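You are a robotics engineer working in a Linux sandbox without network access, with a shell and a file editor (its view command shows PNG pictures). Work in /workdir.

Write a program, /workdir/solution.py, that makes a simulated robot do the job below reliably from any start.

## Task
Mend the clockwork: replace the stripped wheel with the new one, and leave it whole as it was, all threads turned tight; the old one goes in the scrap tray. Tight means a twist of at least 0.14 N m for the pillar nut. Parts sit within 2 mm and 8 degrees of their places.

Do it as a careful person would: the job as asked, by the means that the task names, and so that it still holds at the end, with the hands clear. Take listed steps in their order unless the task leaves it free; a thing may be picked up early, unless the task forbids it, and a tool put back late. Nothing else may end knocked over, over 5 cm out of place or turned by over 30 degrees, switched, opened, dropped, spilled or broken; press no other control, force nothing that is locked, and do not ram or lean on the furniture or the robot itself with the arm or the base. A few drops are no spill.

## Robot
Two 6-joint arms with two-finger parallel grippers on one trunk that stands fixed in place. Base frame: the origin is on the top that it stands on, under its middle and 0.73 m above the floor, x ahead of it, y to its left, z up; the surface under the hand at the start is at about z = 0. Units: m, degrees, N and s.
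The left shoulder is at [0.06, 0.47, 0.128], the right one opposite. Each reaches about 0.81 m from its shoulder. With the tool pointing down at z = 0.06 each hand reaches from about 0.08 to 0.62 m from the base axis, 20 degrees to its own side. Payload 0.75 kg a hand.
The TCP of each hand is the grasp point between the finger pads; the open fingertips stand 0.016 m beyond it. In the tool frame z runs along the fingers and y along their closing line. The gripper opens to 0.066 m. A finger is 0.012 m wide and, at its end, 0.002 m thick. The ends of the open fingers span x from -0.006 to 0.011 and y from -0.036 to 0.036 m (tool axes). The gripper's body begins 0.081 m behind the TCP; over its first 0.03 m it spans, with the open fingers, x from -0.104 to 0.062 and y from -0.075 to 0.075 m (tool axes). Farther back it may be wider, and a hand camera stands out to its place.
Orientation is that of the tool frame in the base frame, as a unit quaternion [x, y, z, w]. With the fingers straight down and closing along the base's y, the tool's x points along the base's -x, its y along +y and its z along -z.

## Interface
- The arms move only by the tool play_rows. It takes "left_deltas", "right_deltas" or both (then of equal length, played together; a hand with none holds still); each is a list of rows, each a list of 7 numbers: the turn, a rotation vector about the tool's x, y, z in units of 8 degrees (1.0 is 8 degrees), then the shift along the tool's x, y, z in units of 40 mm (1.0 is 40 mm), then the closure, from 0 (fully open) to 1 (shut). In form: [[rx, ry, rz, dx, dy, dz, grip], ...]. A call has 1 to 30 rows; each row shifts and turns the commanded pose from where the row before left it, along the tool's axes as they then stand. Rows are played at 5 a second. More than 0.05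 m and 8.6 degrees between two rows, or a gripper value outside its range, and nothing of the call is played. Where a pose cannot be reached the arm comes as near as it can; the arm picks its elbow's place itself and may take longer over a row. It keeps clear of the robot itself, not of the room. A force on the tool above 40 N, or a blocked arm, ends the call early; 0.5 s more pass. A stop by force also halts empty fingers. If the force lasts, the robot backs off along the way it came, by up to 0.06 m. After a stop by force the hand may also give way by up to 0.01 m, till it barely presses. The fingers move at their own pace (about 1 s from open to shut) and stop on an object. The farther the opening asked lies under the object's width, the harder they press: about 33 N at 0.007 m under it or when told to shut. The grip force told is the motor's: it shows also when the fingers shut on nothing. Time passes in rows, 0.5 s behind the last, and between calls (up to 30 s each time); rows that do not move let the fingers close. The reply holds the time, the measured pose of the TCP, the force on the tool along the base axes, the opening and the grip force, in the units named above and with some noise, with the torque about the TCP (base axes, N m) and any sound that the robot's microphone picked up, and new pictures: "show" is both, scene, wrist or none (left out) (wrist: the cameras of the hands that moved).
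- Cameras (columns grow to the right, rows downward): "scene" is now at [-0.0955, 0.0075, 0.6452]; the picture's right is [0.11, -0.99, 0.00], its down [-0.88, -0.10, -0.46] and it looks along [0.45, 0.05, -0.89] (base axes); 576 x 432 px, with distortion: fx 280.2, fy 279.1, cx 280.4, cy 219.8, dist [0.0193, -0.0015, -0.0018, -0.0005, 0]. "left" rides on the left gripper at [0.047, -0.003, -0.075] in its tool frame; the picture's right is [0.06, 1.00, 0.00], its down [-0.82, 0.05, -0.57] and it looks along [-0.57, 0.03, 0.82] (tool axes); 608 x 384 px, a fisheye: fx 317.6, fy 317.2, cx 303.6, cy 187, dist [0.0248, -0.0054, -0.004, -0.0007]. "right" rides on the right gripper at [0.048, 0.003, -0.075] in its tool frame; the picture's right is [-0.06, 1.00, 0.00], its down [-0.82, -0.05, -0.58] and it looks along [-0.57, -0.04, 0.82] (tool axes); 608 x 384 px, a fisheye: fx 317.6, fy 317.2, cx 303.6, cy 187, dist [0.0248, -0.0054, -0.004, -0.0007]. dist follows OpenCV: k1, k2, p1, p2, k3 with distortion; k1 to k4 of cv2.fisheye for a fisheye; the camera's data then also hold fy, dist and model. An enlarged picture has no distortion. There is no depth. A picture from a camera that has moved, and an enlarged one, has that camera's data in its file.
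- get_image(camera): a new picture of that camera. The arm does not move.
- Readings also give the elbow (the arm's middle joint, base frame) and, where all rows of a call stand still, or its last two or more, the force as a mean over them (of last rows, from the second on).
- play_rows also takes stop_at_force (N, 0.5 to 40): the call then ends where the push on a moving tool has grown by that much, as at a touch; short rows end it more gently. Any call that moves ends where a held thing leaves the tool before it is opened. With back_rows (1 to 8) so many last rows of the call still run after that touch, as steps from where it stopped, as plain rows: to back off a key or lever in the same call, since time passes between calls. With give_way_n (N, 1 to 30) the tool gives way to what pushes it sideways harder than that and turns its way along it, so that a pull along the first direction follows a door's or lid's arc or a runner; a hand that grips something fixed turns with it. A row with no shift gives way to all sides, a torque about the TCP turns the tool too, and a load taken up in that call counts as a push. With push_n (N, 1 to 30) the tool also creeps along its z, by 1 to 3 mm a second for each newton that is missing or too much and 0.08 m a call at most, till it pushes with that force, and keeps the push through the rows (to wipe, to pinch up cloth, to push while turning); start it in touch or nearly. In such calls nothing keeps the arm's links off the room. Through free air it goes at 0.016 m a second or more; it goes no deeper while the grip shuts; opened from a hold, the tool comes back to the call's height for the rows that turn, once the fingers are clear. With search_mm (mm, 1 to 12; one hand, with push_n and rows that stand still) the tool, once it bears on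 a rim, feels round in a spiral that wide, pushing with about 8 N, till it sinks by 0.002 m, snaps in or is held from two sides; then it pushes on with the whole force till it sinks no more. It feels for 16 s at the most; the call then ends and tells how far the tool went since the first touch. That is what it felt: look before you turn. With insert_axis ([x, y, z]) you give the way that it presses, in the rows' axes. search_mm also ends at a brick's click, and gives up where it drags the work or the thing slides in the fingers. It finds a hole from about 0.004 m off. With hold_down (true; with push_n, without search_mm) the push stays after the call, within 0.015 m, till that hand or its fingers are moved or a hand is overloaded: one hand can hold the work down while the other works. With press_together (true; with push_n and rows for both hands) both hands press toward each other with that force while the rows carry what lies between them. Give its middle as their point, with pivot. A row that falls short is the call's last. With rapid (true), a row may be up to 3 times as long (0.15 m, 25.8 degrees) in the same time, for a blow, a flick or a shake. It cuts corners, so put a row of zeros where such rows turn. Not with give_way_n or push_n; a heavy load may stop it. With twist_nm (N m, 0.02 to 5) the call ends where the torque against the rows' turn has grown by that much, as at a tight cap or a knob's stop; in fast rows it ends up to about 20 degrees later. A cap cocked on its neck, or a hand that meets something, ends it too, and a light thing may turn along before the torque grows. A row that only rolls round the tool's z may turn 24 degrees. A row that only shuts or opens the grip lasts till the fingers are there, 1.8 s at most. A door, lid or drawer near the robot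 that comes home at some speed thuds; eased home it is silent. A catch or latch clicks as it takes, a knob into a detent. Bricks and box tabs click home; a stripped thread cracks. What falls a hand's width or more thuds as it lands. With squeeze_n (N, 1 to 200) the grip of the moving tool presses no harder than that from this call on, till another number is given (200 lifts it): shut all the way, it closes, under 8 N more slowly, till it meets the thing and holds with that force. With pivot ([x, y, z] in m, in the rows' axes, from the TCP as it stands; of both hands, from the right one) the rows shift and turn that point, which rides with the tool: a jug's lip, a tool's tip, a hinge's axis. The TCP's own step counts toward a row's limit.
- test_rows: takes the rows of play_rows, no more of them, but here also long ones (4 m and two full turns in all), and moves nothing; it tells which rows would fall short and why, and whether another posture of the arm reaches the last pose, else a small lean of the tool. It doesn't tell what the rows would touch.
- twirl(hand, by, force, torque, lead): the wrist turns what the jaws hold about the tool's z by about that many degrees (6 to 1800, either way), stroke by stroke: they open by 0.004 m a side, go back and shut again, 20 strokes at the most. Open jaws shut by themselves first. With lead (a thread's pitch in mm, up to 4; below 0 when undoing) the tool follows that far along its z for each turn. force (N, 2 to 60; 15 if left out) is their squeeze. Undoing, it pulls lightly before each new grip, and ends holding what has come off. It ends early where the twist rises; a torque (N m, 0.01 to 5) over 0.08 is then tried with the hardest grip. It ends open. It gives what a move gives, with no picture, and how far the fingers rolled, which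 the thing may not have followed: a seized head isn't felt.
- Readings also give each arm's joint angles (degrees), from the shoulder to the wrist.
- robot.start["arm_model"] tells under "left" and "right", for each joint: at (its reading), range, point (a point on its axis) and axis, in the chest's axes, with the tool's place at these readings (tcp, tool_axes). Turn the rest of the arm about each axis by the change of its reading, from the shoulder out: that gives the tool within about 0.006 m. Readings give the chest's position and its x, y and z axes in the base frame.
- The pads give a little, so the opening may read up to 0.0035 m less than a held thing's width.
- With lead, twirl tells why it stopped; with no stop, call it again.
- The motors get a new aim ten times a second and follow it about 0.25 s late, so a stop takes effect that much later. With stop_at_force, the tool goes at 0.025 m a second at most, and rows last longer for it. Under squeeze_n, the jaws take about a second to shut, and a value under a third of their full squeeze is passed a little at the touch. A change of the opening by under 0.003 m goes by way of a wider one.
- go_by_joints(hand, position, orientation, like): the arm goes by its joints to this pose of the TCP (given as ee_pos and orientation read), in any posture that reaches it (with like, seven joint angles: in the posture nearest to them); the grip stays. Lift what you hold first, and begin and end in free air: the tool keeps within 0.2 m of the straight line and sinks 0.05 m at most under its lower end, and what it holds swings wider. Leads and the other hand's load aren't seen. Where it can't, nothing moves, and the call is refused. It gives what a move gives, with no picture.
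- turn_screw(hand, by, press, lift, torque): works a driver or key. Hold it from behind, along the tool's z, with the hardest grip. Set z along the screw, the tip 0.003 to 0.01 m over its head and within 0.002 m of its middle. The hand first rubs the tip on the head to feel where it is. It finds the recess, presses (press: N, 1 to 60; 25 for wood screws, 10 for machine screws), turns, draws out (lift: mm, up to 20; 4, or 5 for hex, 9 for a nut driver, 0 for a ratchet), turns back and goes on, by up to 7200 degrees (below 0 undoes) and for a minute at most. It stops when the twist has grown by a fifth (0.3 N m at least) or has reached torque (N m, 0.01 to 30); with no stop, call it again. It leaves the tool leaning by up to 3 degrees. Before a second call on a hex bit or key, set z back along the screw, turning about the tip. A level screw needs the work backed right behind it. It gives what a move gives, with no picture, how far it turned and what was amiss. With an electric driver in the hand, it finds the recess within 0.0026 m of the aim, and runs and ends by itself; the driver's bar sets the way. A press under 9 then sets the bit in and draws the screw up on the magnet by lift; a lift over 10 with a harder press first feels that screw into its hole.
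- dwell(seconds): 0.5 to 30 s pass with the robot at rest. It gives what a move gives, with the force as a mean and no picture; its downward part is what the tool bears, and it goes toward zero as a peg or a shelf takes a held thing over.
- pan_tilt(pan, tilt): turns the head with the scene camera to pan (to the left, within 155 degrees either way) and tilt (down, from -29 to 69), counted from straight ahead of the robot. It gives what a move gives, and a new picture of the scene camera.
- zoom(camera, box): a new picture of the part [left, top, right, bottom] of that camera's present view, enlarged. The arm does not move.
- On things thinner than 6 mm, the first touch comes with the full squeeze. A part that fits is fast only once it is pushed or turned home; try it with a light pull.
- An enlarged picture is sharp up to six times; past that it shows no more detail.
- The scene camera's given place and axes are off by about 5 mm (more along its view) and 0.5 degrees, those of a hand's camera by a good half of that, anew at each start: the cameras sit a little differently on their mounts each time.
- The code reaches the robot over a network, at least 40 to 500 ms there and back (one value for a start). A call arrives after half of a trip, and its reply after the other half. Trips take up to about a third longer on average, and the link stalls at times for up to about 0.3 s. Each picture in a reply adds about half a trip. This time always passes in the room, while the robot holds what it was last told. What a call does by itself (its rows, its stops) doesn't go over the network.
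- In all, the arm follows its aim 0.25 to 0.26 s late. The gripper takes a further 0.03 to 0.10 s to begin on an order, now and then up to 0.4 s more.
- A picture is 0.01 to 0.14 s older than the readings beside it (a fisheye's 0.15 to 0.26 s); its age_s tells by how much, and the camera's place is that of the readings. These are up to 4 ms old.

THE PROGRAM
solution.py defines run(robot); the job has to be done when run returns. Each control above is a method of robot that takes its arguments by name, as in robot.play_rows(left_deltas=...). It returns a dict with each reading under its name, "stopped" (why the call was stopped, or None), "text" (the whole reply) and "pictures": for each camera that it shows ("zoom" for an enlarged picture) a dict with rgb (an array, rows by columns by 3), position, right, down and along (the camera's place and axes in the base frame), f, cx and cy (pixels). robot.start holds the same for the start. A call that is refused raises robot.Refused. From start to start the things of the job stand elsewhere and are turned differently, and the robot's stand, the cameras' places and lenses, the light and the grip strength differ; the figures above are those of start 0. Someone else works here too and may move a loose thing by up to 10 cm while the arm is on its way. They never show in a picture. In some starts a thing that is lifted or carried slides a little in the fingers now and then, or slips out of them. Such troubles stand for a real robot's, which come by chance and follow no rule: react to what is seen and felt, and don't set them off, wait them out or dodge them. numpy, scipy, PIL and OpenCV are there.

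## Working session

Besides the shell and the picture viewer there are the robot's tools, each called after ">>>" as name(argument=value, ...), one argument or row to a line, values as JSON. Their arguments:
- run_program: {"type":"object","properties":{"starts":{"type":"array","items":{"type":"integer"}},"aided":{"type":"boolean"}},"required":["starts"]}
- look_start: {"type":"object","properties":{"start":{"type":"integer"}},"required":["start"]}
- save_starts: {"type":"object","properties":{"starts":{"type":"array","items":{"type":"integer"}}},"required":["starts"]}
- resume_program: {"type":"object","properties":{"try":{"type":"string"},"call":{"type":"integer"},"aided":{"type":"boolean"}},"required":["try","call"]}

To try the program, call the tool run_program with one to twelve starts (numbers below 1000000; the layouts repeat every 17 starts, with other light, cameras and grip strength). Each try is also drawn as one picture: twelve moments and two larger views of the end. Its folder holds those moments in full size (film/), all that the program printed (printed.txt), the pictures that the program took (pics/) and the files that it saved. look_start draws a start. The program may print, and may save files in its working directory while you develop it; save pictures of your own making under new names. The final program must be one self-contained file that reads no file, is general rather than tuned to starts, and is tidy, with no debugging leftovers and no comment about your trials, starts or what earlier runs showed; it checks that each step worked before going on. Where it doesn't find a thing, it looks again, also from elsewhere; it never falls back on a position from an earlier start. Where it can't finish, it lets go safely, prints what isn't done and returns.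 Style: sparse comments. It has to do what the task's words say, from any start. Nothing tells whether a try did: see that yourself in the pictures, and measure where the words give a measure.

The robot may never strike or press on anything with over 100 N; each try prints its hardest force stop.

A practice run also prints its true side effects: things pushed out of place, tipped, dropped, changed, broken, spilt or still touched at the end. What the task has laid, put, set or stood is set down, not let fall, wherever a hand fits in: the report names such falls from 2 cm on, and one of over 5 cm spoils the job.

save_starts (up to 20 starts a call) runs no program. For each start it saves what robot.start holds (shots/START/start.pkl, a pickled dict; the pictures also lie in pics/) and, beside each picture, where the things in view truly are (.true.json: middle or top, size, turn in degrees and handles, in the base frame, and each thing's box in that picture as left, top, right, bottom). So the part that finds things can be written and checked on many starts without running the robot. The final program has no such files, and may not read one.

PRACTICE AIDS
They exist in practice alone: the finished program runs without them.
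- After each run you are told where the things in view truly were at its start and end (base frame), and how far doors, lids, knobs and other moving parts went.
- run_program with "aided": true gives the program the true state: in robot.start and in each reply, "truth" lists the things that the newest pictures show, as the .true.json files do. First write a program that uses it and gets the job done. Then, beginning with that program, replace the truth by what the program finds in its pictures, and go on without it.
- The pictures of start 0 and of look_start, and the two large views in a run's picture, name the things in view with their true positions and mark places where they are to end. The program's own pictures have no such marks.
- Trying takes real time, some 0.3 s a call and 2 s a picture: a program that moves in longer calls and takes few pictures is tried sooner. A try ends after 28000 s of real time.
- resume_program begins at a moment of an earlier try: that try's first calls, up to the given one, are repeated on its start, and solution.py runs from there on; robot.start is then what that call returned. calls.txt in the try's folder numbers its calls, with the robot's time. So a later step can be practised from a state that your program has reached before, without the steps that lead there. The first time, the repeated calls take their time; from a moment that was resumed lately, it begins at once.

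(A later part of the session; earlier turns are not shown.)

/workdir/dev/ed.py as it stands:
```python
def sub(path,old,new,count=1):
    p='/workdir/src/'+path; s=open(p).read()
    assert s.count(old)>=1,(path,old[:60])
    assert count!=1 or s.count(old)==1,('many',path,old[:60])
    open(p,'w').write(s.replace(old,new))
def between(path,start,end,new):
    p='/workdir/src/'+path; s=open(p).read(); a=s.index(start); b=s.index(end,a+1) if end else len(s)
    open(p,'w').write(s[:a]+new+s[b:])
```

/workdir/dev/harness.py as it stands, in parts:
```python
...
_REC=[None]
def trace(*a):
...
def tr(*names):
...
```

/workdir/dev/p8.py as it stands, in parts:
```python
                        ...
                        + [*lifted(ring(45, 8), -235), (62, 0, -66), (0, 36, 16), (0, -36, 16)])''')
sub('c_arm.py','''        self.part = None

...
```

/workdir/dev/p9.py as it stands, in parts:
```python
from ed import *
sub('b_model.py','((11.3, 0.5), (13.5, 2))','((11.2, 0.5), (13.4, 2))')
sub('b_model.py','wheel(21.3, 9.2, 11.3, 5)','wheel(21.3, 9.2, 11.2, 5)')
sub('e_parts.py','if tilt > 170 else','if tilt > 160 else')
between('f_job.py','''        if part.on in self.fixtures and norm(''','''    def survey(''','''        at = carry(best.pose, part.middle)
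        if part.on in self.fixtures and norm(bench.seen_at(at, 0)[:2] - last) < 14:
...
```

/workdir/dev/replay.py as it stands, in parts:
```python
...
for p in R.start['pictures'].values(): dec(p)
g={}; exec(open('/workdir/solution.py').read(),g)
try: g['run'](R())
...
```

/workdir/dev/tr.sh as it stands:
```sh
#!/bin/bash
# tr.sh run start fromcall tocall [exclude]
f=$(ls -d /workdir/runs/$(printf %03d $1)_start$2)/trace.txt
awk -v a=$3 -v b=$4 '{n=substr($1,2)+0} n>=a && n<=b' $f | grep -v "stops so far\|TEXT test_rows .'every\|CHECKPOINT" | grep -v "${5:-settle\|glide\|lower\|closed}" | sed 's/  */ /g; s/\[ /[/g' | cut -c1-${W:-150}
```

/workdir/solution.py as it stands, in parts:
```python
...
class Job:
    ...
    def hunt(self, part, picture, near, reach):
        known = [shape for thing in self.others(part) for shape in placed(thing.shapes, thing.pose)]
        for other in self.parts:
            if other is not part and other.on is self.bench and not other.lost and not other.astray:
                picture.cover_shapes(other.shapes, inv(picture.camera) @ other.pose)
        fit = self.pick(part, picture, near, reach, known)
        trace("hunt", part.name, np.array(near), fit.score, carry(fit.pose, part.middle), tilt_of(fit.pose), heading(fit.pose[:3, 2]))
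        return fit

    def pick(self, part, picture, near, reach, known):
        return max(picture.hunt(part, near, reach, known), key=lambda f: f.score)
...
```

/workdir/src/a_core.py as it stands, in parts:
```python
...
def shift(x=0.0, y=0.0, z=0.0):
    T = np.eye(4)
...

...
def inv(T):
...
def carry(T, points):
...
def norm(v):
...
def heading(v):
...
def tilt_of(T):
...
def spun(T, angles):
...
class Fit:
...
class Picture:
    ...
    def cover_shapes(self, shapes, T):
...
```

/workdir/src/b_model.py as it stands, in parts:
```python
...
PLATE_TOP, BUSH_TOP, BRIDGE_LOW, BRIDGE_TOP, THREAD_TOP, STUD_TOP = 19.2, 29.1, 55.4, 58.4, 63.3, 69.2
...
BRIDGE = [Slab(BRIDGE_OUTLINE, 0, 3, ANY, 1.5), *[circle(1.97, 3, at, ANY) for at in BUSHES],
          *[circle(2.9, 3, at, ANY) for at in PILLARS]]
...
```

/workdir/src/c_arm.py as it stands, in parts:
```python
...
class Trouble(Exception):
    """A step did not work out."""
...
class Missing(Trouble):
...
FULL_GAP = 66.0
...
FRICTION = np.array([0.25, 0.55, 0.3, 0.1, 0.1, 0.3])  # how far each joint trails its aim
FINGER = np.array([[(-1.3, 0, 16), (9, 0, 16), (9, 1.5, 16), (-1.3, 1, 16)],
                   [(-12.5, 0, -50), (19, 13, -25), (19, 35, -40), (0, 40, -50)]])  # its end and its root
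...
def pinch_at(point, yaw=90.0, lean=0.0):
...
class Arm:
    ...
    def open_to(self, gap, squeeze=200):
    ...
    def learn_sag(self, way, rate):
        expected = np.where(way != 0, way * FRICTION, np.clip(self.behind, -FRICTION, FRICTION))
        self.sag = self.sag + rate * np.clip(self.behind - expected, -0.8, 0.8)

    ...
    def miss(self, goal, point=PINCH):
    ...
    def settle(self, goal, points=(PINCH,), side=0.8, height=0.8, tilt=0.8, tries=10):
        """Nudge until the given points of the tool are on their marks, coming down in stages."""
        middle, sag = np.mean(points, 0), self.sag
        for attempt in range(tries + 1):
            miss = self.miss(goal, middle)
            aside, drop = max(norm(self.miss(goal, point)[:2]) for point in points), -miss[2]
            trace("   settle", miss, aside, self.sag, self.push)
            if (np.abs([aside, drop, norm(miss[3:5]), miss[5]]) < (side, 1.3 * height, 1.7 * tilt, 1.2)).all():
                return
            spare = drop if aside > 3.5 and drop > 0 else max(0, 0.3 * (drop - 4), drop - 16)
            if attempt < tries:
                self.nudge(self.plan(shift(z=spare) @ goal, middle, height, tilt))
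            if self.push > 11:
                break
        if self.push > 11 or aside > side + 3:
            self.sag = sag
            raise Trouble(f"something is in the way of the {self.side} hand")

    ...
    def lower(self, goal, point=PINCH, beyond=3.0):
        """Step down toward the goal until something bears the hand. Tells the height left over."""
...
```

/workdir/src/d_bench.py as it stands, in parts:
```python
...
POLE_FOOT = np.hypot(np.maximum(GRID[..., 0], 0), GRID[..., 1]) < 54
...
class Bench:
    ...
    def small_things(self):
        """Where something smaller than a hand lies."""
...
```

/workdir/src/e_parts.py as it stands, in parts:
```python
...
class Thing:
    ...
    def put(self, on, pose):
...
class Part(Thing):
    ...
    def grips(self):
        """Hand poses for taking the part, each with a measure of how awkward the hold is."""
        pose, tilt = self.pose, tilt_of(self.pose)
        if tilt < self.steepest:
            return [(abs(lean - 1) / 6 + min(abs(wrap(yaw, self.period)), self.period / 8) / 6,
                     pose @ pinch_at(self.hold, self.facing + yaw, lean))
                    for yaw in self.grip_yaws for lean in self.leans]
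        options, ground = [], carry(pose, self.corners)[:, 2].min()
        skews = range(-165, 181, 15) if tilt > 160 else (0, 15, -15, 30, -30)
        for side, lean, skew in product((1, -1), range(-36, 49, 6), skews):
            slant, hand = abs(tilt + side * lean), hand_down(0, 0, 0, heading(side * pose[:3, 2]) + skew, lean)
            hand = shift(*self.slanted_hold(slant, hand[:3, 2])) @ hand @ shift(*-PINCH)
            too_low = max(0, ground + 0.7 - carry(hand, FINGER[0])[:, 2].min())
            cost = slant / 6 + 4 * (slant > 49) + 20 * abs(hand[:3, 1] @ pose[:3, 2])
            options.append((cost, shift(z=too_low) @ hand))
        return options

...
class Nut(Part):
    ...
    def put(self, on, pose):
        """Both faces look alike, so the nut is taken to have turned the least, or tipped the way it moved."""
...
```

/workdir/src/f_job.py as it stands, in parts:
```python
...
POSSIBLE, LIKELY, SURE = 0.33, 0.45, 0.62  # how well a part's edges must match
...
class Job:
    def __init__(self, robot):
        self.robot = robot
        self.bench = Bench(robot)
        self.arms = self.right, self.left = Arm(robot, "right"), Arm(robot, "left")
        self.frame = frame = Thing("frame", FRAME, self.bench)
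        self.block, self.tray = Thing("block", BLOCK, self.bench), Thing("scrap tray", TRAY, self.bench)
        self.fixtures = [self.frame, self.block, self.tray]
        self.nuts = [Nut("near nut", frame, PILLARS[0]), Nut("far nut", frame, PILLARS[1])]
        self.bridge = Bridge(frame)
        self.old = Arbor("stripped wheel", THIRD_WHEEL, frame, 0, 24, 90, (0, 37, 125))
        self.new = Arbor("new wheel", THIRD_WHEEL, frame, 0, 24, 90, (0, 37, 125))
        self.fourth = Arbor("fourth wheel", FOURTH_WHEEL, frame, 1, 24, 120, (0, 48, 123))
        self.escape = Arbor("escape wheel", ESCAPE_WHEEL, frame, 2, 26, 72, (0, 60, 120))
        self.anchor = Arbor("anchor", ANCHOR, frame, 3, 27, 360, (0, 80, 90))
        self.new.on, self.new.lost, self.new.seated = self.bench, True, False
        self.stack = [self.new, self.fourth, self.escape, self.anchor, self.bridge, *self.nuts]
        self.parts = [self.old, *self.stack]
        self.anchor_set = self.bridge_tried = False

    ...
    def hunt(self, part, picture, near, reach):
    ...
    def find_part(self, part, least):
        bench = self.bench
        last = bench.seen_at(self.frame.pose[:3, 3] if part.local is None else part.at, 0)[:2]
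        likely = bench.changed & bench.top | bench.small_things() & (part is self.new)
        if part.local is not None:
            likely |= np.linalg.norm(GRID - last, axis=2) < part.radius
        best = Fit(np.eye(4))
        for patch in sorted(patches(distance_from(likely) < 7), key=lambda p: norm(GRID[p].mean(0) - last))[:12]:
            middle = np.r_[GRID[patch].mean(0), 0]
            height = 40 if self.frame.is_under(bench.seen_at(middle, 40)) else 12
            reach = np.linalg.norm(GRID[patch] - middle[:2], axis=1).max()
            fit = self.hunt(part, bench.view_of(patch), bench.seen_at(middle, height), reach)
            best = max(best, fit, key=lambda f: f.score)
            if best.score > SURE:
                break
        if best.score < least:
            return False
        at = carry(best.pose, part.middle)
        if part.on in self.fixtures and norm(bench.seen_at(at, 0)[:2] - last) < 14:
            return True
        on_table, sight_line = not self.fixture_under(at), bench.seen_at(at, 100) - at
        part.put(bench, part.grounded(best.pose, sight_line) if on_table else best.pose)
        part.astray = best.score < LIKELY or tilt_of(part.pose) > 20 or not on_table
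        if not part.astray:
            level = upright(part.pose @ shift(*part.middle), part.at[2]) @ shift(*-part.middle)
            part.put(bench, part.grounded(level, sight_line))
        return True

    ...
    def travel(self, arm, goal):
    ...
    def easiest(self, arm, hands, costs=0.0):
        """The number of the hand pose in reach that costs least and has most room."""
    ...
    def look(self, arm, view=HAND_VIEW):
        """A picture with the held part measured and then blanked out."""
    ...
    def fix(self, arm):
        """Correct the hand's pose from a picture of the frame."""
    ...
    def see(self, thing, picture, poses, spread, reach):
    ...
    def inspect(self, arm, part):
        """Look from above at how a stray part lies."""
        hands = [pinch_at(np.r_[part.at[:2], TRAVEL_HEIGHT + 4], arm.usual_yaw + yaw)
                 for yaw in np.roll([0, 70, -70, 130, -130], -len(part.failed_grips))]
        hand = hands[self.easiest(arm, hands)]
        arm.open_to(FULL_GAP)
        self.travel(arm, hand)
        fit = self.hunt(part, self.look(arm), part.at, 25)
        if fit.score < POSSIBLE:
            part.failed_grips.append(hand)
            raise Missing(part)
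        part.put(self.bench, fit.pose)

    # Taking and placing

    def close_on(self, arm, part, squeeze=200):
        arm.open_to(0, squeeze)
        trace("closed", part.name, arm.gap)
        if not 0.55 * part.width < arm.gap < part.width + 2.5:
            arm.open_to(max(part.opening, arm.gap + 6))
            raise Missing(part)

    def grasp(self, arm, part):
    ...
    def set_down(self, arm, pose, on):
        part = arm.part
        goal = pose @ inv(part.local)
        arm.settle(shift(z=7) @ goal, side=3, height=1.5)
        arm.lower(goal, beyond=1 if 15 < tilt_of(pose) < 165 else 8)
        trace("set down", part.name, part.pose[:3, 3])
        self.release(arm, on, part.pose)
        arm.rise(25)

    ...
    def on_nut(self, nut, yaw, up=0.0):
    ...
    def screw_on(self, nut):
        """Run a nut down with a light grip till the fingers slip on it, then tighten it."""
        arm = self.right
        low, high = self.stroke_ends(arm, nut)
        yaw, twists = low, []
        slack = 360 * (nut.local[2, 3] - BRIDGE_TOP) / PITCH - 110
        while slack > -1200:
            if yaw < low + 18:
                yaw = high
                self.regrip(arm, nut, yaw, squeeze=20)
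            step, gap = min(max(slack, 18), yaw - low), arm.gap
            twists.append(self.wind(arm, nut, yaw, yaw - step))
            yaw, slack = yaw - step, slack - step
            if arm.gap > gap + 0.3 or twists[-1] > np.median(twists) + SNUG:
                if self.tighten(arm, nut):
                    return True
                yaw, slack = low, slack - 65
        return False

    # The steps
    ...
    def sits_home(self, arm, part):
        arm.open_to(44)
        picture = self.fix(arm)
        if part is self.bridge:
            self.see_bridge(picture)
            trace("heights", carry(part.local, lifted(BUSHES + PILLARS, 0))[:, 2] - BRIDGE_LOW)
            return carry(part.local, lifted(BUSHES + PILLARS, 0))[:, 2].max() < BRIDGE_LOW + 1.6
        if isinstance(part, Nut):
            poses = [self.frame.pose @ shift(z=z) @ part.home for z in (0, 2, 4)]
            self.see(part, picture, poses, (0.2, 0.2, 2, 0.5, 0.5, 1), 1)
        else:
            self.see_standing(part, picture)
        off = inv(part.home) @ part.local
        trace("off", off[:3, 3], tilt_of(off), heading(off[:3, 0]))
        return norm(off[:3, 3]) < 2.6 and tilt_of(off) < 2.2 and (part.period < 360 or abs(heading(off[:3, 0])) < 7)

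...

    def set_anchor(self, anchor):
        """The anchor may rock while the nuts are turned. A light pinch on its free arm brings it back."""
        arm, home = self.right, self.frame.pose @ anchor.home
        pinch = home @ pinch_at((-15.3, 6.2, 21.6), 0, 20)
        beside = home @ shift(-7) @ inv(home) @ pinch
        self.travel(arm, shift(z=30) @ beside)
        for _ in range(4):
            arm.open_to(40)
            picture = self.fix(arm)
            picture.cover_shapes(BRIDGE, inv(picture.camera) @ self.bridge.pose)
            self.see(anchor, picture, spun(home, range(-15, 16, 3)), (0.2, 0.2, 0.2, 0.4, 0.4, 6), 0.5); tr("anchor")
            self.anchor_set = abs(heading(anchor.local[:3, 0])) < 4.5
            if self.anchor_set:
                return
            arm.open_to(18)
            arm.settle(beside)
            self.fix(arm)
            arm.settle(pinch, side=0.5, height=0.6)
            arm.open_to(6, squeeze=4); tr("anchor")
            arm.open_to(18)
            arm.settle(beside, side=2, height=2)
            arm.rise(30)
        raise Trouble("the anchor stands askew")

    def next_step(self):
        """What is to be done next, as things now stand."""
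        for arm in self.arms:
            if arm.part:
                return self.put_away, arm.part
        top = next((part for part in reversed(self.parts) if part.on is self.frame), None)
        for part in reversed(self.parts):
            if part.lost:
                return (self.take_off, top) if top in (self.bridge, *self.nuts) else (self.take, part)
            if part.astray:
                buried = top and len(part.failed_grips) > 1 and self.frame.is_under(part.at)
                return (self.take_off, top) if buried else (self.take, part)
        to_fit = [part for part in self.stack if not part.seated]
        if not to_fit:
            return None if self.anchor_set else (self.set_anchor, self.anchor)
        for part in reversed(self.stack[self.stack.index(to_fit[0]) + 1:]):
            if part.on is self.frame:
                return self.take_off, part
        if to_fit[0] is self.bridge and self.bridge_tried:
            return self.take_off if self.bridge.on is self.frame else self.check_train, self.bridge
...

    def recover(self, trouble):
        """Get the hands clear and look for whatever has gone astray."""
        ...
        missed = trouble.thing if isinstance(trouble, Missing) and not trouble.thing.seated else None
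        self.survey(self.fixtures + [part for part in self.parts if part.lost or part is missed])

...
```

View /workdir/pics/a.png

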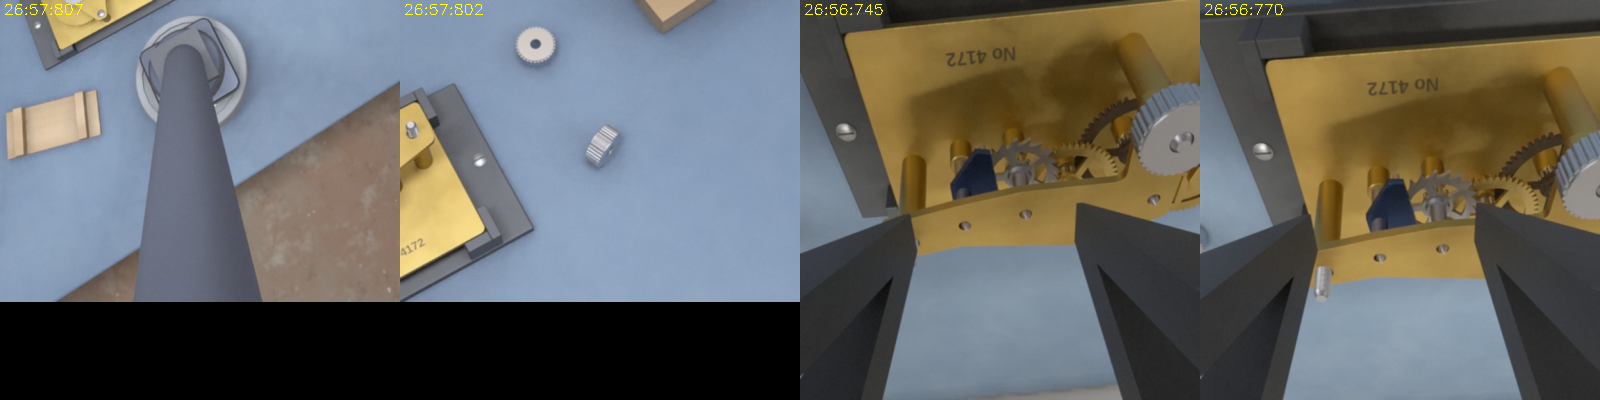

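```bash
cd /workdir/dev && cat > t38.py <<'EOF'
import glob,re,numpy as np
for d in sorted(glob.glob('/workdir/runs/02[13456]_start*')):
    out=[];first=0;an=[];st=False
    for l in open(d+'/trace.txt'):
        if 'inserted' in l and 'nut' in l: first=2
        if 'wound' in l and first: a=l.split(); out.append(a[6]+('/' if first==2 else ' ')); first-=1
        if 'set_anchor' in l: st=True
        if st and 'see anchor' in l: an.append(l.split()[-1])
        if st and 'TRUE blue' in l and len(an)==1: an.append(l.split()[-2])
    print(d[-11:],''.join(out),'anchor',*an[:2])
EOF
python3 t38.py
```

```text
021_start28  anchor
021_start31 2.0,/1.7, 3.0,/4.7,  anchor 2.08 -89.00
021_start35 4.7,/7.1, 2.5,/4.5,  anchor 1.65 -90.00
021_start36 5.1,/2.1, 4.9,/5.1,  anchor -4.77 -103.00
023_start40 65.28/64.61 65.99/65.00  anchor 1.01 -90.00
023_start41 65.49/63.88 65.76/64.53  anchor 0.88 -89.00
023_start42 66.70/64.29 65.51/65.02  anchor 0.57 -90.00
023_start43 65.40/65.00 66.03/65.12  anchor 0.48 -90.00
024_start44 66.39/65.65 65.15/65.98  anchor 0.71 -91.00
024_start46 65.96/64.65 65.27/64.97  anchor 0.99 -90.00
024_start47  anchor
024_start48 65.50/64.71 65.76/64.97  anchor 0.45 -90.00
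024_start49 65.31/64.92 66.49/65.34  anchor -0.45 -91.00
024_start50 65.86/64.44 66.92/64.60  anchor 1.30 -90.00
024_start54 65.00/64.29 66.15/65.46  anchor 1.49 -90.00
024_start62 66.29/64.82 65.46/64.46  anchor 0.30 -90.00
025_start47 63.29/65.39  anchor
025_start51  anchor
025_start52  anchor
025_start53 64.84/64.82 66.20/65.59  anchor 0.41 -90.00
026_start55 65.51/64.93  anchor 0.67 -90.00
026_start56 65.43/64.35  anchor 1.66 -90.00
026_start57  anchor
026_start64 71.13/65.90/65.89  anchor
```

```bash
cd /workdir/dev && cat > p10.py <<'EOF'
from ed import *
between('f_job.py','''    def set_anchor(self, anchor):''','''    def next_step''','''    def check_anchor(self, anchor):
        """The anchor may rock while the bridge goes on, so look at it from the side."""
        arm, home = self.right, self.frame.pose @ anchor.home
        self.travel(arm, home @ pinch_at((-22, 6, 52), 0, 20))
        arm.open_to(40)
        picture = self.fix(arm)
        picture.cover_shapes(BRIDGE, inv(picture.camera) @ self.bridge.pose)
        self.see(anchor, picture, spun(home, range(-15, 16, 3)), (0.2, 0.2, 0.2, 0.4, 0.4, 6), 0.5); tr("anchor")
        self.anchor_checked = anchor.seated = abs(heading(anchor.local[:3, 0])) < 6
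        if not anchor.seated:
            raise Trouble("the anchor stands askew")

''')
sub('f_job.py','self.anchor_set','self.anchor_checked',9)
sub('f_job.py','self.set_anchor','self.check_anchor')
sub('f_job.py','abs(heading(off[:3, 0])) < 7)','abs(heading(off[:3, 0])) < 4.5)')
sub('c_arm.py','''        self.sag = self.sag + rate * np.clip(self.behind - expected, -0.8, 0.8)''','''        self.sag = np.clip(self.sag + rate * np.clip(self.behind - expected, -0.8, 0.8), -MOST_SAG, MOST_SAG)''')
sub('c_arm.py','''FINGER = np.array''','''MOST_SAG = np.array([1.2, 3, 3, 1.3, 1.6, 1.3])
FINGER = np.array''')
sub('c_arm.py','''        middle, sag = np.mean(points, 0), self.sag
''','''        middle, sag, least_drop = np.mean(points, 0), self.sag, np.inf
''')
sub('c_arm.py','''            spare = drop if aside > 3.5 and drop > 0 else max(0, 0.3 * (drop - 4), drop - 16)
''','''            least_drop = min(least_drop, drop)
            spare = max(0, least_drop) if aside > 3.5 else max(0, 0.3 * (drop - 4), drop - 16)
''')
sub('c_arm.py','''        if self.push > 11 or aside > side + 3:''','''        if self.push > 11 or aside > side + 3 or abs(drop) > height + 5:''')
sub('f_job.py','''        arm.lower(goal, beyond=1 if 15 < tilt_of(pose) < 165 else 8)
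''','''        if arm.lower(goal, beyond=1 if 15 < tilt_of(pose) < 165 else 8) > 9:
            raise Trouble(f"the {part.name} does not get down to the table")
''')
sub('f_job.py','''            yaw, slack = yaw - step, slack - step
''','''            yaw, slack = yaw - step, slack - step
            risen = -arm.miss(self.on_nut(nut, yaw))[2]
            if risen > 3.2 and nut.local[2, 3] + risen > THREAD_TOP + 2:
                nut.local = shift(z=risen) @ nut.local
                self.grasp(arm, nut)
                raise Trouble(f"the {nut.name} has not taken the thread")
''')
sub('f_job.py','''        likely = bench.changed & bench.top | bench.small_things() & (part is self.new)
''','''        likely = (bench.changed & bench.top | bench.small_things() & (part is self.new)) & ~POLE_FOOT
''')
sub('f_job.py','''        best = Fit(np.eye(4))
        for patch''','''        best = Fit(np.eye(4))

        def worth(fit):
            at = carry(fit.pose, part.middle)
            return fit.score - 0.06 * sum(norm((hand[:3, 3] - at)[:2]) < 35 for hand in part.failed_grips)

        for patch''')
sub('f_job.py','''            best = max(best, fit, key=lambda f: f.score)
            if best.score > SURE:''','''            best = max(best, fit, key=worth)
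            if worth(best) > SURE:''')
between('f_job.py','''        hand = hands[self.easiest(arm, hands)]
        arm.open_to(FULL_GAP)''','''    # Taking and placing''','''        part.failed_grips.append(hands[0])  # until it has been seen there
        hand = hands[self.easiest(arm, hands)]
        arm.open_to(FULL_GAP)
        self.travel(arm, hand)
        fit = self.hunt(part, self.look(arm), part.at, 25)
        if fit.score < POSSIBLE:
            raise Missing(part)
        part.failed_grips.pop()
        part.put(self.bench, fit.pose)

''')
sub('f_job.py','if part.lost or part is missed])','if part.lost or part.astray or part is missed])')
EOF
python3 p10.py; grep -h "^.[0-9]*. off " -B1 ../runs/02[3456]*/trace.txt | grep -A1 "see anchor" | grep " off " | awk '{printf "%s ",$NF}'; echo; grep -h -B1 "set down" ../runs/02[3456]*/trace.txt | grep lower | sed 's/.*lower \[//' | awk '{printf "%.0f ",-$3}'
```

```text
0.56 -0.08 0.37 0.48 -0.21 -0.40 -0.26 0.33 -0.17 0.38 0.02 -0.30 -0.62 -0.03 0.52 1.06 0.58 1.03 
0 -0 1 -2 1 0 1 -1 -1 -0 -1 -1 0 0 3 -1 1 1 2 -1 1 0 2 -2 0 -0 2 -2 -0 -1 -1 -1 1 0 2 -1 0 -0 1 -1 -1 0 -1 0 0 1 0 -2 1 0 2 -3 -0 -0 4 1 -0 1 -1 0 0 -1 0 2 1 -1 -2 0 0 2 -2 0 0 1 -1 0 -0 1 -1 -1 -3 -2 -1 -1 -2 -1 -1 -1 -1 -0 -1 -3 -0 -2 -2 -2 0 -0 -0 -0 -1 -1 -0 -1 -1 -1 -2 30 0 1 1 -0 -0 0 -1 -1 0 -1 -1 
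```

```bash
cd /workdir/dev && python3 - <<'EOF'
from ed import *
sub('e_parts.py','cost = slant / 6 + 4 * (slant > 49) + 20 *','cost = slant / 6 + 4 * (slant > 49) + max(0, slant - 138) + 20 *')
EOF
python3 tru.py 25:47 "arbor block" 0 2700 | cut -c1-500; W=150 ./tr.sh 25 47 385 404 "settle\|glide\|TRUE\|oblong" ; python3 tru.py 25:47 "fourth" 380 430 | cut -c1-700; python3 tru.py 25:52 "new wheel" 460 485 | cut -c1-500; W=150 ./tr.sh 25 53 436 448 "settle\|glide\|TRUE [^n]\|oblong"
```

```text
0 ([103, -160, 9], -77.0, 0) 0.066 | 564 ([103, -162, 9], -76.0, 0) 0.0036 | 617 ([103, -164, 9], -77.0, 0) 0.0036 | 655 ([103, -166, 9], -77.0, 0) 0.0036 | 656 ([103, -167, 9], -77.0, 0) 0.0036 | 658 ([102, -168, 9], -77.0, 0) 0.0036 | 
[391] fix 0.69 [0.15 0.03 -0.17 0.09 0.14 0.04]
[392] closed fourth wheel 3.60
[395] held fourth wheel 0.44 [0.04 -0.08 0.05 0.04 0.24 0.76] 0.44 [0.07 -0.09 0.25 0.08 0.48 0.8 ] 3.60
[395] fix 0.61 [0.03 -0.08 -0.13 0.04 -0.03 0.03]
[395] free by 1.96
[396] lower [-0.07 0.19 0.05 0.03 0.11 -0.36] 2.50 2.02 10.00
[397] lower [-0.08 0.05 0.26 -0.13 0.12 -0.35] 2.50 0.21 11.60
[399] TROUBLE the fourth wheel does not come free
380 ([181, 44, 40], -90.0, 1) 0.0336 | 392 ([181, 44, 40], -90.0, 0) 0.0036 | 393 ([180, 43, 40], -90.0, 0) 0.0036 | 394 ([180, 43, 42], -90.0, 0) 0.0036 | 396 ([181, 44, 40], -90.0, 0) 0.0036 | 422 ([180, 44, 40], -90.0, 1) 0.0036 | 423 ([180, 43, 43], -90.0, 0) 0.0036 | 424 ([180, 44, 44], -90.0, 0) 0.0036 | 426 ([180, 43, 51], -89.0, 1) 0.0036 | 427 ([180, 41, 53], -89.0, 1) 0.0036 | 428 ([180, 41, 66], -89.0, 1) 0.0036 | 429 ([179, 40, 69], -89.0, 2) 0.0036 | 
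460 ([42, -95, 21], 63.0, 0) 0.0195 | 472 ([0, -138, 17], 68.0, 37) 0.0335 | 
[436] closed new wheel 3.40
[437] === DROP new wheel [77.09 -91.48 32.94] [-95.97 -52.24 32.94]
[439] TROUBLE dropped
[439] TRUE new wheel [75. -86. 21.] [0. 41.] -54.00 0
[446] === STEP 16 put_away new wheel
[447] easiest 0 [74.54 -334.97 48.11] 0.16 0.25 44.63
```

```bash
cd /workdir/dev && cat > final.py <<'EOF'
# builds the clean solution.py from src/
import glob,re,ast,sys
s=''.join(open(f).read() for f in sorted(glob.glob('/workdir/src/[a-z]_*.py')))
s=re.sub(r'^ *trace(_note|_step)?\(.*\n','',s,flags=re.M)
s=re.sub(r'; tr\(.*','',s)
old='''        fit = self.pick(part, picture, near, reach, known)
        return fit

    def pick(self, part, picture, near, reach, known):
'''
assert old in s; s=s.replace(old,'')
assert 'trace' not in s and ' tr(' not in s and '_REC' not in s
t=ast.parse(s)
names=[n.id for n in ast.walk(t) if isinstance(n,ast.Name) and isinstance(n.ctx,ast.Load)]+[n.attr for n in ast.walk(t) if isinstance(n,ast.Attribute) and isinstance(n.ctx,ast.Load)]
import builtins
defs={n.name for n in ast.walk(t) if isinstance(n,(ast.FunctionDef,ast.ClassDef))}|{n.id for n in ast.walk(t) if isinstance(n,ast.Name) and isinstance(n.ctx,ast.Store)}|{n.arg for n in ast.walk(t) if isinstance(n,ast.arg)}
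attrs={n.attr for n in ast.walk(t) if isinstance(n,ast.Attribute) and isinstance(n.ctx,ast.Store)}
print('unused',sorted((defs|attrs)-set(names)))
print('undefined',sorted({n.id for n in ast.walk(t) if isinstance(n,ast.Name)}-defs-set(dir(builtins))))
print('self attrs undefined',sorted({n.attr for n in ast.walk(t) if isinstance(n,ast.Attribute) and isinstance(n.value,ast.Name) and n.value.id in('self','arm','part','picture','bench','nut','thing')}-defs-attrs))
print('long',[(i+1,len(l)) for i,l in enumerate(s.split('\n')) if len(l)>120],len(s.split('\n')))
open(sys.argv[1] if len(sys.argv)>1 else '/workdir/solution.py','w').write(s)
EOF
python3 final.py /tmp/clean.py; awk 'length>120' /tmp/clean.py
```

```text
unused ['_', 'run']
undefined ['Rotation', 'cv2', 'new_trouble', 'np', 'product']
self attrs undefined []
long [(539, 121)] 1884
ESCAPE_TEETH = [carry(turn(Z, tooth + a), r * X)[:2] for tooth in range(0, 360, 18) for r, a in ((11.2, 0.5), (13.4, 2))]
```

```bash
cd /workdir/dev && python3 - <<'EOF'
from ed import *
sub('b_model.py','for tooth in range(0, 360, 18) for r, a','for tooth in range(0, 360, 18)\n                for r, a')
EOF
cat >> e22.py <<'EOF'
_ns=Job.next_step
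Job.next_step=lambda s:None if _REC[0].n>1600 else _ns(s)
EOF
./mk.sh e22 && timeout 550 python3 replay.py 23:41 130 2>&1 | tail -5; grep "STEP\|TROUBLE" /tmp/rp/trace.txt; cp -r ../src ../src_v027
```

```text
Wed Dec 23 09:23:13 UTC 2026
[17] === STEP 0 take_off far nut
[92] === STEP 1 put_away far nut
[107] === STEP 2 take_off near nut
```

>>> run_program(
  starts=[58,59,60,61,63,65,66,67],
  aided=true,
)

```text
start 58: the program ran to its end; ended at 2083 s after 1454 calls; force stops 0; side effects: t worn is still touched; picture: runs/027_start58/film.png
truly, at the start (base frame, m): new wheel middle [0.167, -0.152, 0.021], turned -49.0 degrees; fourth wheel middle [0.18, 0.044, 0.04], turned -90.0 degrees; escape wheel middle [0.172, 0.026, 0.04], turned -90.0 degrees; blue anchor middle [0.173, 0.011, 0.04], turned -90.0 degrees; train bridge middle [0.163, 0.026, 0.057], turned -90.0 degrees; pillar nut middle [0.145, 0.063, 0.063], turned -90.0 degrees; pillar nut middle [0.179, -0.011, 0.063], turned -90.0 degrees; stripped wheel middle [0.171, 0.065, 0.04], turned -90.0 degrees; scrap tray top [0.076, 0.292, 0.004], turned -98.0 degrees; leaflet middle [0.335, 0.347, 0.133], turned -88.0 degrees; brass frame middle [0.171, 0.065, 0.043], turned -90.0 degrees; arbor block middle [0.031, -0.171, 0.009], turned -85.0 degrees; scrap tray middle [0.076, 0.292, 0.011], turned -98.0 degrees; bridge rest middle [0.055, 0.163, 0.007], turned -121.0 degrees
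truly, at the end (base frame, m): new wheel middle [0.004, -0.131, 0.029], turned 90.0 degrees; fourth wheel middle [0.054, -0.177, 0.029], turned -90.0 degrees; escape wheel middle [0.052, -0.129, 0.029], turned 127.0 degrees; blue anchor middle [0.015, -0.05, 0.008], turned -110.0 degrees; train bridge middle [0.283, -0.13, 0.002], turned -89.0 degrees; pillar nut middle [0.263, -0.049, 0.005], turned -23.0 degrees; pillar nut middle [0.213, -0.089, 0.005], turned 37.0 degrees; stripped wheel middle [0.134, 0.288, 0.307], turned 157.0 degrees; scrap tray top [0.076, 0.292, 0.004], turned -98.0 degrees; leaflet middle [0.335, 0.347, 0.133], turned -88.0 degrees; scrap tray middle [0.076, 0.292, 0.011], turned -98.0 degrees; bridge rest middle [0.055, 0.163, 0.007], turned -121.0 degrees; arbor block middle [0.031, -0.178, 0.009], turned -87.0 degrees; brass frame middle [0.171, 0.065, 0.043], turned -90.0 degrees
Giving up: something lies on the spot
While clearing away: something lies on the spot
Not done: the new wheel is not fitted; the fourth wheel is not fitted; the escape wheel is not fitted; the anchor is not fitted; the bridge is not fitted; the near nut is not fitted; the far nut is not fitted

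start 59: the program ran to its end; ended at 2364 s after 1606 calls; force stops 1, the hardest at 44 N; side effects: none; picture: runs/027_start59/film.png
truly, at the start (base frame, m): new wheel middle [0.074, -0.099, 0.021], turned 154.0 degrees; fourth wheel middle [0.18, -0.006, 0.04], turned -90.0 degrees; escape wheel middle [0.172, -0.024, 0.04], turned -90.0 degrees; blue anchor middle [0.173, -0.039, 0.04], turned -90.0 degrees; train bridge middle [0.163, -0.024, 0.057], turned -90.0 degrees; pillar nut middle [0.145, 0.013, 0.063], turned -90.0 degrees; pillar nut middle [0.179, -0.061, 0.063], turned -90.0 degrees; stripped wheel middle [0.171, 0.015, 0.04], turned -90.0 degrees; scrap tray top [0.088, 0.235, 0.004], turned -97.0 degrees; leaflet middle [0.323, 0.368, 0.133], turned -95.0 degrees; brass frame middle [0.171, 0.015, 0.043], turned -90.0 degrees; arbor block middle [0.185, -0.204, 0.009], turned -105.0 degrees; bridge rest middle [0.171, 0.23, 0.007], turned -90.0 degrees; scrap tray middle [0.088, 0.235, 0.011], turned -97.0 degrees
truly, at the end (base frame, m): new wheel middle [0.171, 0.015, 0.04], turned 179.0 degrees; fourth wheel middle [0.18, -0.006, 0.04], turned -90.0 degrees; escape wheel middle [0.172, -0.024, 0.04], turned -91.0 degrees; blue anchor middle [0.173, -0.039, 0.04], turned -90.0 degrees; train bridge middle [0.163, -0.024, 0.057], turned -91.0 degrees; pillar nut middle [0.145, 0.013, 0.063], turned 54.0 degrees; pillar nut middle [0.179, -0.061, 0.063], turned -58.0 degrees; stripped wheel middle [0.087, 0.236, 0.025], turned -90.0 degrees; scrap tray top [0.088, 0.235, 0.004], turned -97.0 degrees; leaflet middle [0.323, 0.368, 0.133], turned -95.0 degrees; arbor block middle [0.186, -0.204, 0.009],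 turned -104.0 degrees; scrap tray middle [0.088, 0.235, 0.011], turned -97.0 degrees; bridge rest middle [0.171, 0.23, 0.007], turned -90.0 degrees; brass frame middle [0.171, 0.015, 0.043], turned -90.0 degrees
Not done: the anchor may stand askew

start 60: the program ran to its end; ended at 3243 s after 1621 calls; force stops 0; side effects: none; picture: runs/027_start60/film.png
truly, at the start (base frame, m): new wheel middle [0.009, -0.192, 0.021], turned -163.0 degrees; fourth wheel middle [0.18, -0.056, 0.04], turned -90.0 degrees; escape wheel middle [0.172, -0.074, 0.04], turned -90.0 degrees; blue anchor middle [0.173, -0.089, 0.04], turned -90.0 degrees; train bridge middle [0.163, -0.074, 0.057], turned -90.0 degrees; pillar nut middle [0.145, -0.037, 0.063], turned -90.0 degrees; pillar nut middle [0.179, -0.111, 0.063], turned -90.0 degrees; stripped wheel middle [0.171, -0.035, 0.04], turned -90.0 degrees; scrap tray top [0.13, 0.324, 0.004], turned -100.0 degrees; brass frame middle [0.171, -0.035, 0.043], turned -90.0 degrees; leaflet middle [0.336, 0.347, 0.133], turned -87.0 degrees; bridge rest middle [0.071, 0.118, 0.007], turned -61.0 degrees; arbor block middle [0.258, -0.307, 0.009], turned -102.0 degrees; scrap tray middle [0.13, 0.324, 0.011], turned -100.0 degrees
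truly, at the end (base frame, m): new wheel middle [0.009, -0.192, 0.021], turned -163.0 degrees; fourth wheel middle [0.18, -0.056, 0.04], turned -90.0 degrees; escape wheel middle [0.171, -0.074, 0.04], turned -91.0 degrees; blue anchor middle [0.279, -0.428, 0.008], turned 84.0 degrees; train bridge middle [0.289, -0.143, 0.002], turned -91.0 degrees; pillar nut middle [0.16, -0.192, 0.005], turned -24.0 degrees; pillar nut middle [0.221, -0.181, 0.005], turned -83.0 degrees; stripped wheel middle [0.171, -0.035, 0.04], turned -90.0 degrees; scrap tray top [0.13, 0.324, 0.004], turned -100.0 degrees; leaflet middle [0.336, 0.347, 0.133], turned -87.0 degrees; scrap tray middle [0.13, 0.324, 0.011], turned -100.0 degrees; arbor block middle [0.258, -0.307, 0.009], turned -102.0 degrees; bridge rest middle [0.071, 0.118, 0.007], turned -61.0 degrees; brass frame middle [0.171, -0.035, 0.043], turned -90.0 degrees
Not done: the new wheel is not fitted; the anchor is not fitted; the bridge is not fitted; the near nut is not fitted; the far nut is not fitted; the stripped wheel is not in the scrap tray

start 61: the program ran to its end; ended at 2202 s after 1174 calls; force stops 0; side effects: none; picture: runs/027_start61/film.png
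truly, at the start (base frame, m): new wheel middle [0.275, -0.15, 0.021], turned -88.0 degrees; fourth wheel middle [0.13, -0.006, 0.04], turned -90.0 degrees; escape wheel middle [0.122, -0.024, 0.04], turned -90.0 degrees; blue anchor middle [0.123, -0.039, 0.04], turned -90.0 degrees; train bridge middle [0.113, -0.024, 0.057], turned -90.0 degrees; pillar nut middle [0.095, 0.013, 0.063], turned -90.0 degrees; pillar nut middle [0.129, -0.061, 0.063], turned -90.0 degrees; stripped wheel middle [0.121, 0.015, 0.04], turned -90.0 degrees; scrap tray top [0.011, 0.215, 0.004], turned -65.0 degrees; leaflet middle [0.294, 0.234, 0.133], turned -88.0 degrees; brass frame middle [0.121, 0.015, 0.043], turned -90.0 degrees; bridge rest middle [0.126, 0.199, 0.007], turned -109.0 degrees; scrap tray middle [0.011, 0.215, 0.011], turned -65.0 degrees; arbor block middle [-0.034, -0.247, 0.009], turned -88.0 degrees
truly, at the end (base frame, m): new wheel middle [0.121, 0.015, 0.04], turned -90.0 degrees; fourth wheel middle [0.13, -0.006, 0.04], turned 150.0 degrees; escape wheel middle [0.122, -0.024, 0.04], turned -90.0 degrees; blue anchor middle [0.123, -0.038, 0.04], turned -90.0 degrees; train bridge middle [0.113, -0.024, 0.057], turned -90.0 degrees; pillar nut middle [0.095, 0.013, 0.063], turned -124.0 degrees; pillar nut middle [0.129, -0.061, 0.063], turned -44.0 degrees; stripped wheel middle [0.009, 0.214, 0.025], turned -90.0 degrees; scrap tray top [0.011, 0.215, 0.004], turned -65.0 degrees; leaflet middle [0.294, 0.234, 0.133], turned -88.0 degrees; bridge rest middle [0.126, 0.199, 0.007], turned -109.0 degrees; scrap tray middle [0.011, 0.215, 0.011], turned -65.0 degrees; arbor block middle [-0.033, -0.249, 0.009], turned -89.0 degrees; brass frame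 middle [0.121, 0.015, 0.043], turned -90.0 degrees
The clockwork is mended.

start 63: the program ran to its end; ended at 1359 s after 631 calls; force stops 0; side effects: none; picture: runs/027_start63/film.png
truly, at the start (base frame, m): new wheel middle [0.084, -0.022, 0.021], turned -6.0 degrees; fourth wheel middle [0.18, 0.044, 0.04], turned -90.0 degrees; escape wheel middle [0.172, 0.026, 0.04], turned -90.0 degrees; blue anchor middle [0.173, 0.011, 0.04], turned -90.0 degrees; train bridge middle [0.163, 0.026, 0.057], turned -90.0 degrees; pillar nut middle [0.145, 0.063, 0.063], turned -90.0 degrees; pillar nut middle [0.179, -0.011, 0.063], turned -90.0 degrees; stripped wheel middle [0.171, 0.065, 0.04], turned -90.0 degrees; scrap tray top [0.062, 0.27, 0.004], turned -63.0 degrees; leaflet middle [0.328, 0.407, 0.133], turned -87.0 degrees; brass frame middle [0.171, 0.065, 0.043], turned -90.0 degrees; bridge rest middle [0.173, 0.25, 0.007], turned -95.0 degrees; arbor block middle [0.082, -0.205, 0.009], turned -61.0 degrees; scrap tray middle [0.062, 0.27, 0.011], turned -63.0 degrees
truly, at the end (base frame, m): new wheel middle [0.084, -0.022, 0.021], turned -6.0 degrees; fourth wheel middle [0.181, 0.044, 0.04], turned -89.0 degrees; escape wheel middle [0.172, 0.026, 0.04], turned -89.0 degrees; blue anchor middle [0.173, 0.011, 0.04], turned -90.0 degrees; train bridge middle [0.163, 0.026, 0.057], turned -90.0 degrees; pillar nut middle [0.258, -0.061, 0.005], turned -67.0 degrees; pillar nut middle [0.208, -0.09, 0.005], turned -23.0 degrees; stripped wheel middle [0.171, 0.065, 0.04], turned -90.0 degrees; scrap tray top [0.062, 0.27, 0.004], turned -63.0 degrees; bridge rest middle [0.173, 0.25, 0.007], turned -95.0 degrees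; scrap tray middle [0.062, 0.27, 0.011], turned -63.0 degrees; leaflet middle [0.328, 0.407, 0.133], turned -87.0 degrees; arbor block middle [0.082, -0.205, 0.009], turned -61.0 degrees; brass frame middle [0.171, 0.065, 0.043], turned -90.0 degrees
Giving up: the frame is not where it should be
Not done: the new wheel is not fitted; the bridge is not fitted; the near nut is not fitted; the far nut is not fitted; the stripped wheel is not in the scrap tray

start 65: the program ran to its end; ended at 2329 s after 914 calls; force stops 0; side effects: none; picture: runs/027_start65/film.png
truly, at the start (base frame, m): new wheel middle [0.038, -0.196, 0.021], turned 18.0 degrees; fourth wheel middle [0.18, -0.106, 0.04], turned -90.0 degrees; escape wheel middle [0.172, -0.124, 0.04], turned -90.0 degrees; blue anchor middle [0.173, -0.139, 0.04], turned -90.0 degrees; train bridge middle [0.163, -0.124, 0.057], turned -90.0 degrees; pillar nut middle [0.145, -0.087, 0.063], turned -90.0 degrees; pillar nut middle [0.179, -0.161, 0.063], turned -90.0 degrees; stripped wheel middle [0.171, -0.085, 0.04], turned -90.0 degrees; scrap tray top [0.034, 0.123, 0.004], turned -115.0 degrees; arbor block middle [0.176, -0.35, 0.009], turned -102.0 degrees; leaflet middle [0.331, 0.202, 0.133], turned -88.0 degrees; bridge rest middle [0.18, 0.166, 0.007], turned -80.0 degrees; brass frame middle [0.171, -0.085, 0.043], turned -90.0 degrees
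truly, at the end (base frame, m): new wheel middle [0.038, -0.196, 0.021], turned 18.0 degrees; fourth wheel middle [0.21, -0.308, 0.029], turned -90.0 degrees; escape wheel middle [0.163, -0.298, 0.029], turned -90.0 degrees; blue anchor middle [0.39, -0.37, 0.008], turned -30.0 degrees; train bridge middle [0.288, -0.233, 0.008], turned -86.0 degrees; pillar nut middle [0.27, -0.181, 0.005], turned -23.0 degrees; pillar nut middle [0.232, -0.231, 0.005], turned 75.0 degrees; stripped wheel middle [0.034, 0.123, 0.025], turned -59.0 degrees; scrap tray top [0.034, 0.123, 0.004], turned -115.0 degrees; arbor block middle [0.176, -0.35, 0.009], turned -102.0 degrees; leaflet middle [0.331, 0.202, 0.133], turned -88.0 degrees; bridge rest middle [0.18, 0.166, 0.007], turned -80.0 degrees; brass frame middle [0.171, -0.085, 0.043], turned -90.0 degrees; scrap tray middle [0.034, 0.123, 0.011], turned -115.0 degrees
Giving up: the anchor is not where it should be
Not done: the new wheel is not fitted; the fourth wheel is not fitted; the escape wheel is not fitted; the anchor is not fitted; the bridge is not fitted; the near nut is not fitted; the far nut is not fitted

start 66: the program ran to its end; ended at 2066 s after 1313 calls; force stops 0; side effects: none; picture: runs/027_start66/film.png
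truly, at the start (base frame, m): new wheel middle [0.142, -0.199, 0.021], turned 118.0 degrees; fourth wheel middle [0.13, -0.056, 0.04], turned -90.0 degrees; escape wheel middle [0.122, -0.074, 0.04], turned -90.0 degrees; blue anchor middle [0.123, -0.089, 0.04], turned -90.0 degrees; train bridge middle [0.113, -0.074, 0.057], turned -90.0 degrees; pillar nut middle [0.095, -0.037, 0.063], turned -90.0 degrees; pillar nut middle [0.129, -0.111, 0.063], turned -90.0 degrees; stripped wheel middle [0.121, -0.035, 0.04], turned -90.0 degrees; scrap tray top [0.005, 0.204, 0.004], turned -89.0 degrees; brass frame middle [0.121, -0.035, 0.043], turned -90.0 degrees; arbor block middle [0.012, -0.198, 0.009], turned -95.0 degrees; leaflet middle [0.283, 0.312, 0.133], turned -92.0 degrees
truly, at the end (base frame, m): new wheel middle [0.121, -0.035, 0.04], turned 89.0 degrees; fourth wheel middle [0.13, -0.056, 0.04], turned 150.0 degrees; escape wheel middle [0.121, -0.074, 0.04], turned -90.0 degrees; blue anchor middle [0.123, -0.089, 0.04], turned -91.0 degrees; train bridge middle [0.112, -0.074, 0.057], turned -90.0 degrees; pillar nut middle [0.095, -0.037, 0.063], turned 99.0 degrees; pillar nut middle [0.129, -0.111, 0.063], turned -31.0 degrees; stripped wheel middle [0.004, 0.208, 0.025], turned -92.0 degrees; scrap tray top [0.005, 0.203, 0.004], turned -89.0 degrees; leaflet middle [0.283, 0.312, 0.133], turned -92.0 degrees; arbor block middle [0.011, -0.201, 0.009], turned -95.0 degrees; scrap tray middle [0.005, 0.203, 0.011], turned -89.0 degrees; bridge rest middle [0.133, 0.135, 0.007], turned -100.0 degrees; brass frame middle [0.121, -0.035, 0.043], turned -90.0 degrees
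The clockwork is mended.

start 67: the program ran to its end; ended at 2064 s after 1137 calls; force stops 0; side effects: none; picture: runs/027_start67/film.png
truly, at the start (base frame, m): new wheel middle [0.035, -0.094, 0.021], turned -121.0 degrees; fourth wheel middle [0.18, -0.056, 0.04], turned -90.0 degrees; escape wheel middle [0.172, -0.074, 0.04], turned -90.0 degrees; blue anchor middle [0.173, -0.089, 0.04], turned -90.0 degrees; train bridge middle [0.163, -0.074, 0.057], turned -90.0 degrees; pillar nut middle [0.145, -0.037, 0.063], turned -90.0 degrees; pillar nut middle [0.179, -0.111, 0.063], turned -90.0 degrees; stripped wheel middle [0.171, -0.035, 0.04], turned -90.0 degrees; scrap tray top [0.074, 0.172, 0.004], turned -57.0 degrees; arbor block middle [0.244, -0.315, 0.009], turned -127.0 degrees; brass frame middle [0.171, -0.035, 0.043], turned -90.0 degrees; leaflet middle [0.351, 0.305, 0.133], turned -90.0 degrees; bridge rest middle [0.185, 0.212, 0.007], turned -107.0 degrees; scrap tray middle [0.074, 0.172, 0.011], turned -57.0 degrees
truly, at the end (base frame, m): new wheel middle [0.171, -0.035, 0.04], turned -91.0 degrees; fourth wheel middle [0.18, -0.056, 0.04], turned 29.0 degrees; escape wheel middle [0.172, -0.074, 0.04], turned -91.0 degrees; blue anchor middle [0.173, -0.088, 0.04], turned -90.0 degrees; train bridge middle [0.163, -0.073, 0.057], turned -91.0 degrees; pillar nut middle [0.145, -0.037, 0.063], turned -132.0 degrees; pillar nut middle [0.179, -0.111, 0.063], turned 13.0 degrees; stripped wheel middle [0.074, 0.172, 0.025], turned -91.0 degrees; scrap tray top [0.074, 0.171, 0.004], turned -57.0 degrees; leaflet middle [0.351, 0.305, 0.133], turned -90.0 degrees; bridge rest middle [0.185, 0.212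, 0.007], turned -107.0 degrees; arbor block middle [0.244, -0.315, 0.009], turned -128.0 degrees; scrap tray middle [0.074, 0.171, 0.011], turned -57.0 degrees; brass frame middle [0.171, -0.035, 0.043], turned -90.0 degrees
The clockwork is mended.
```

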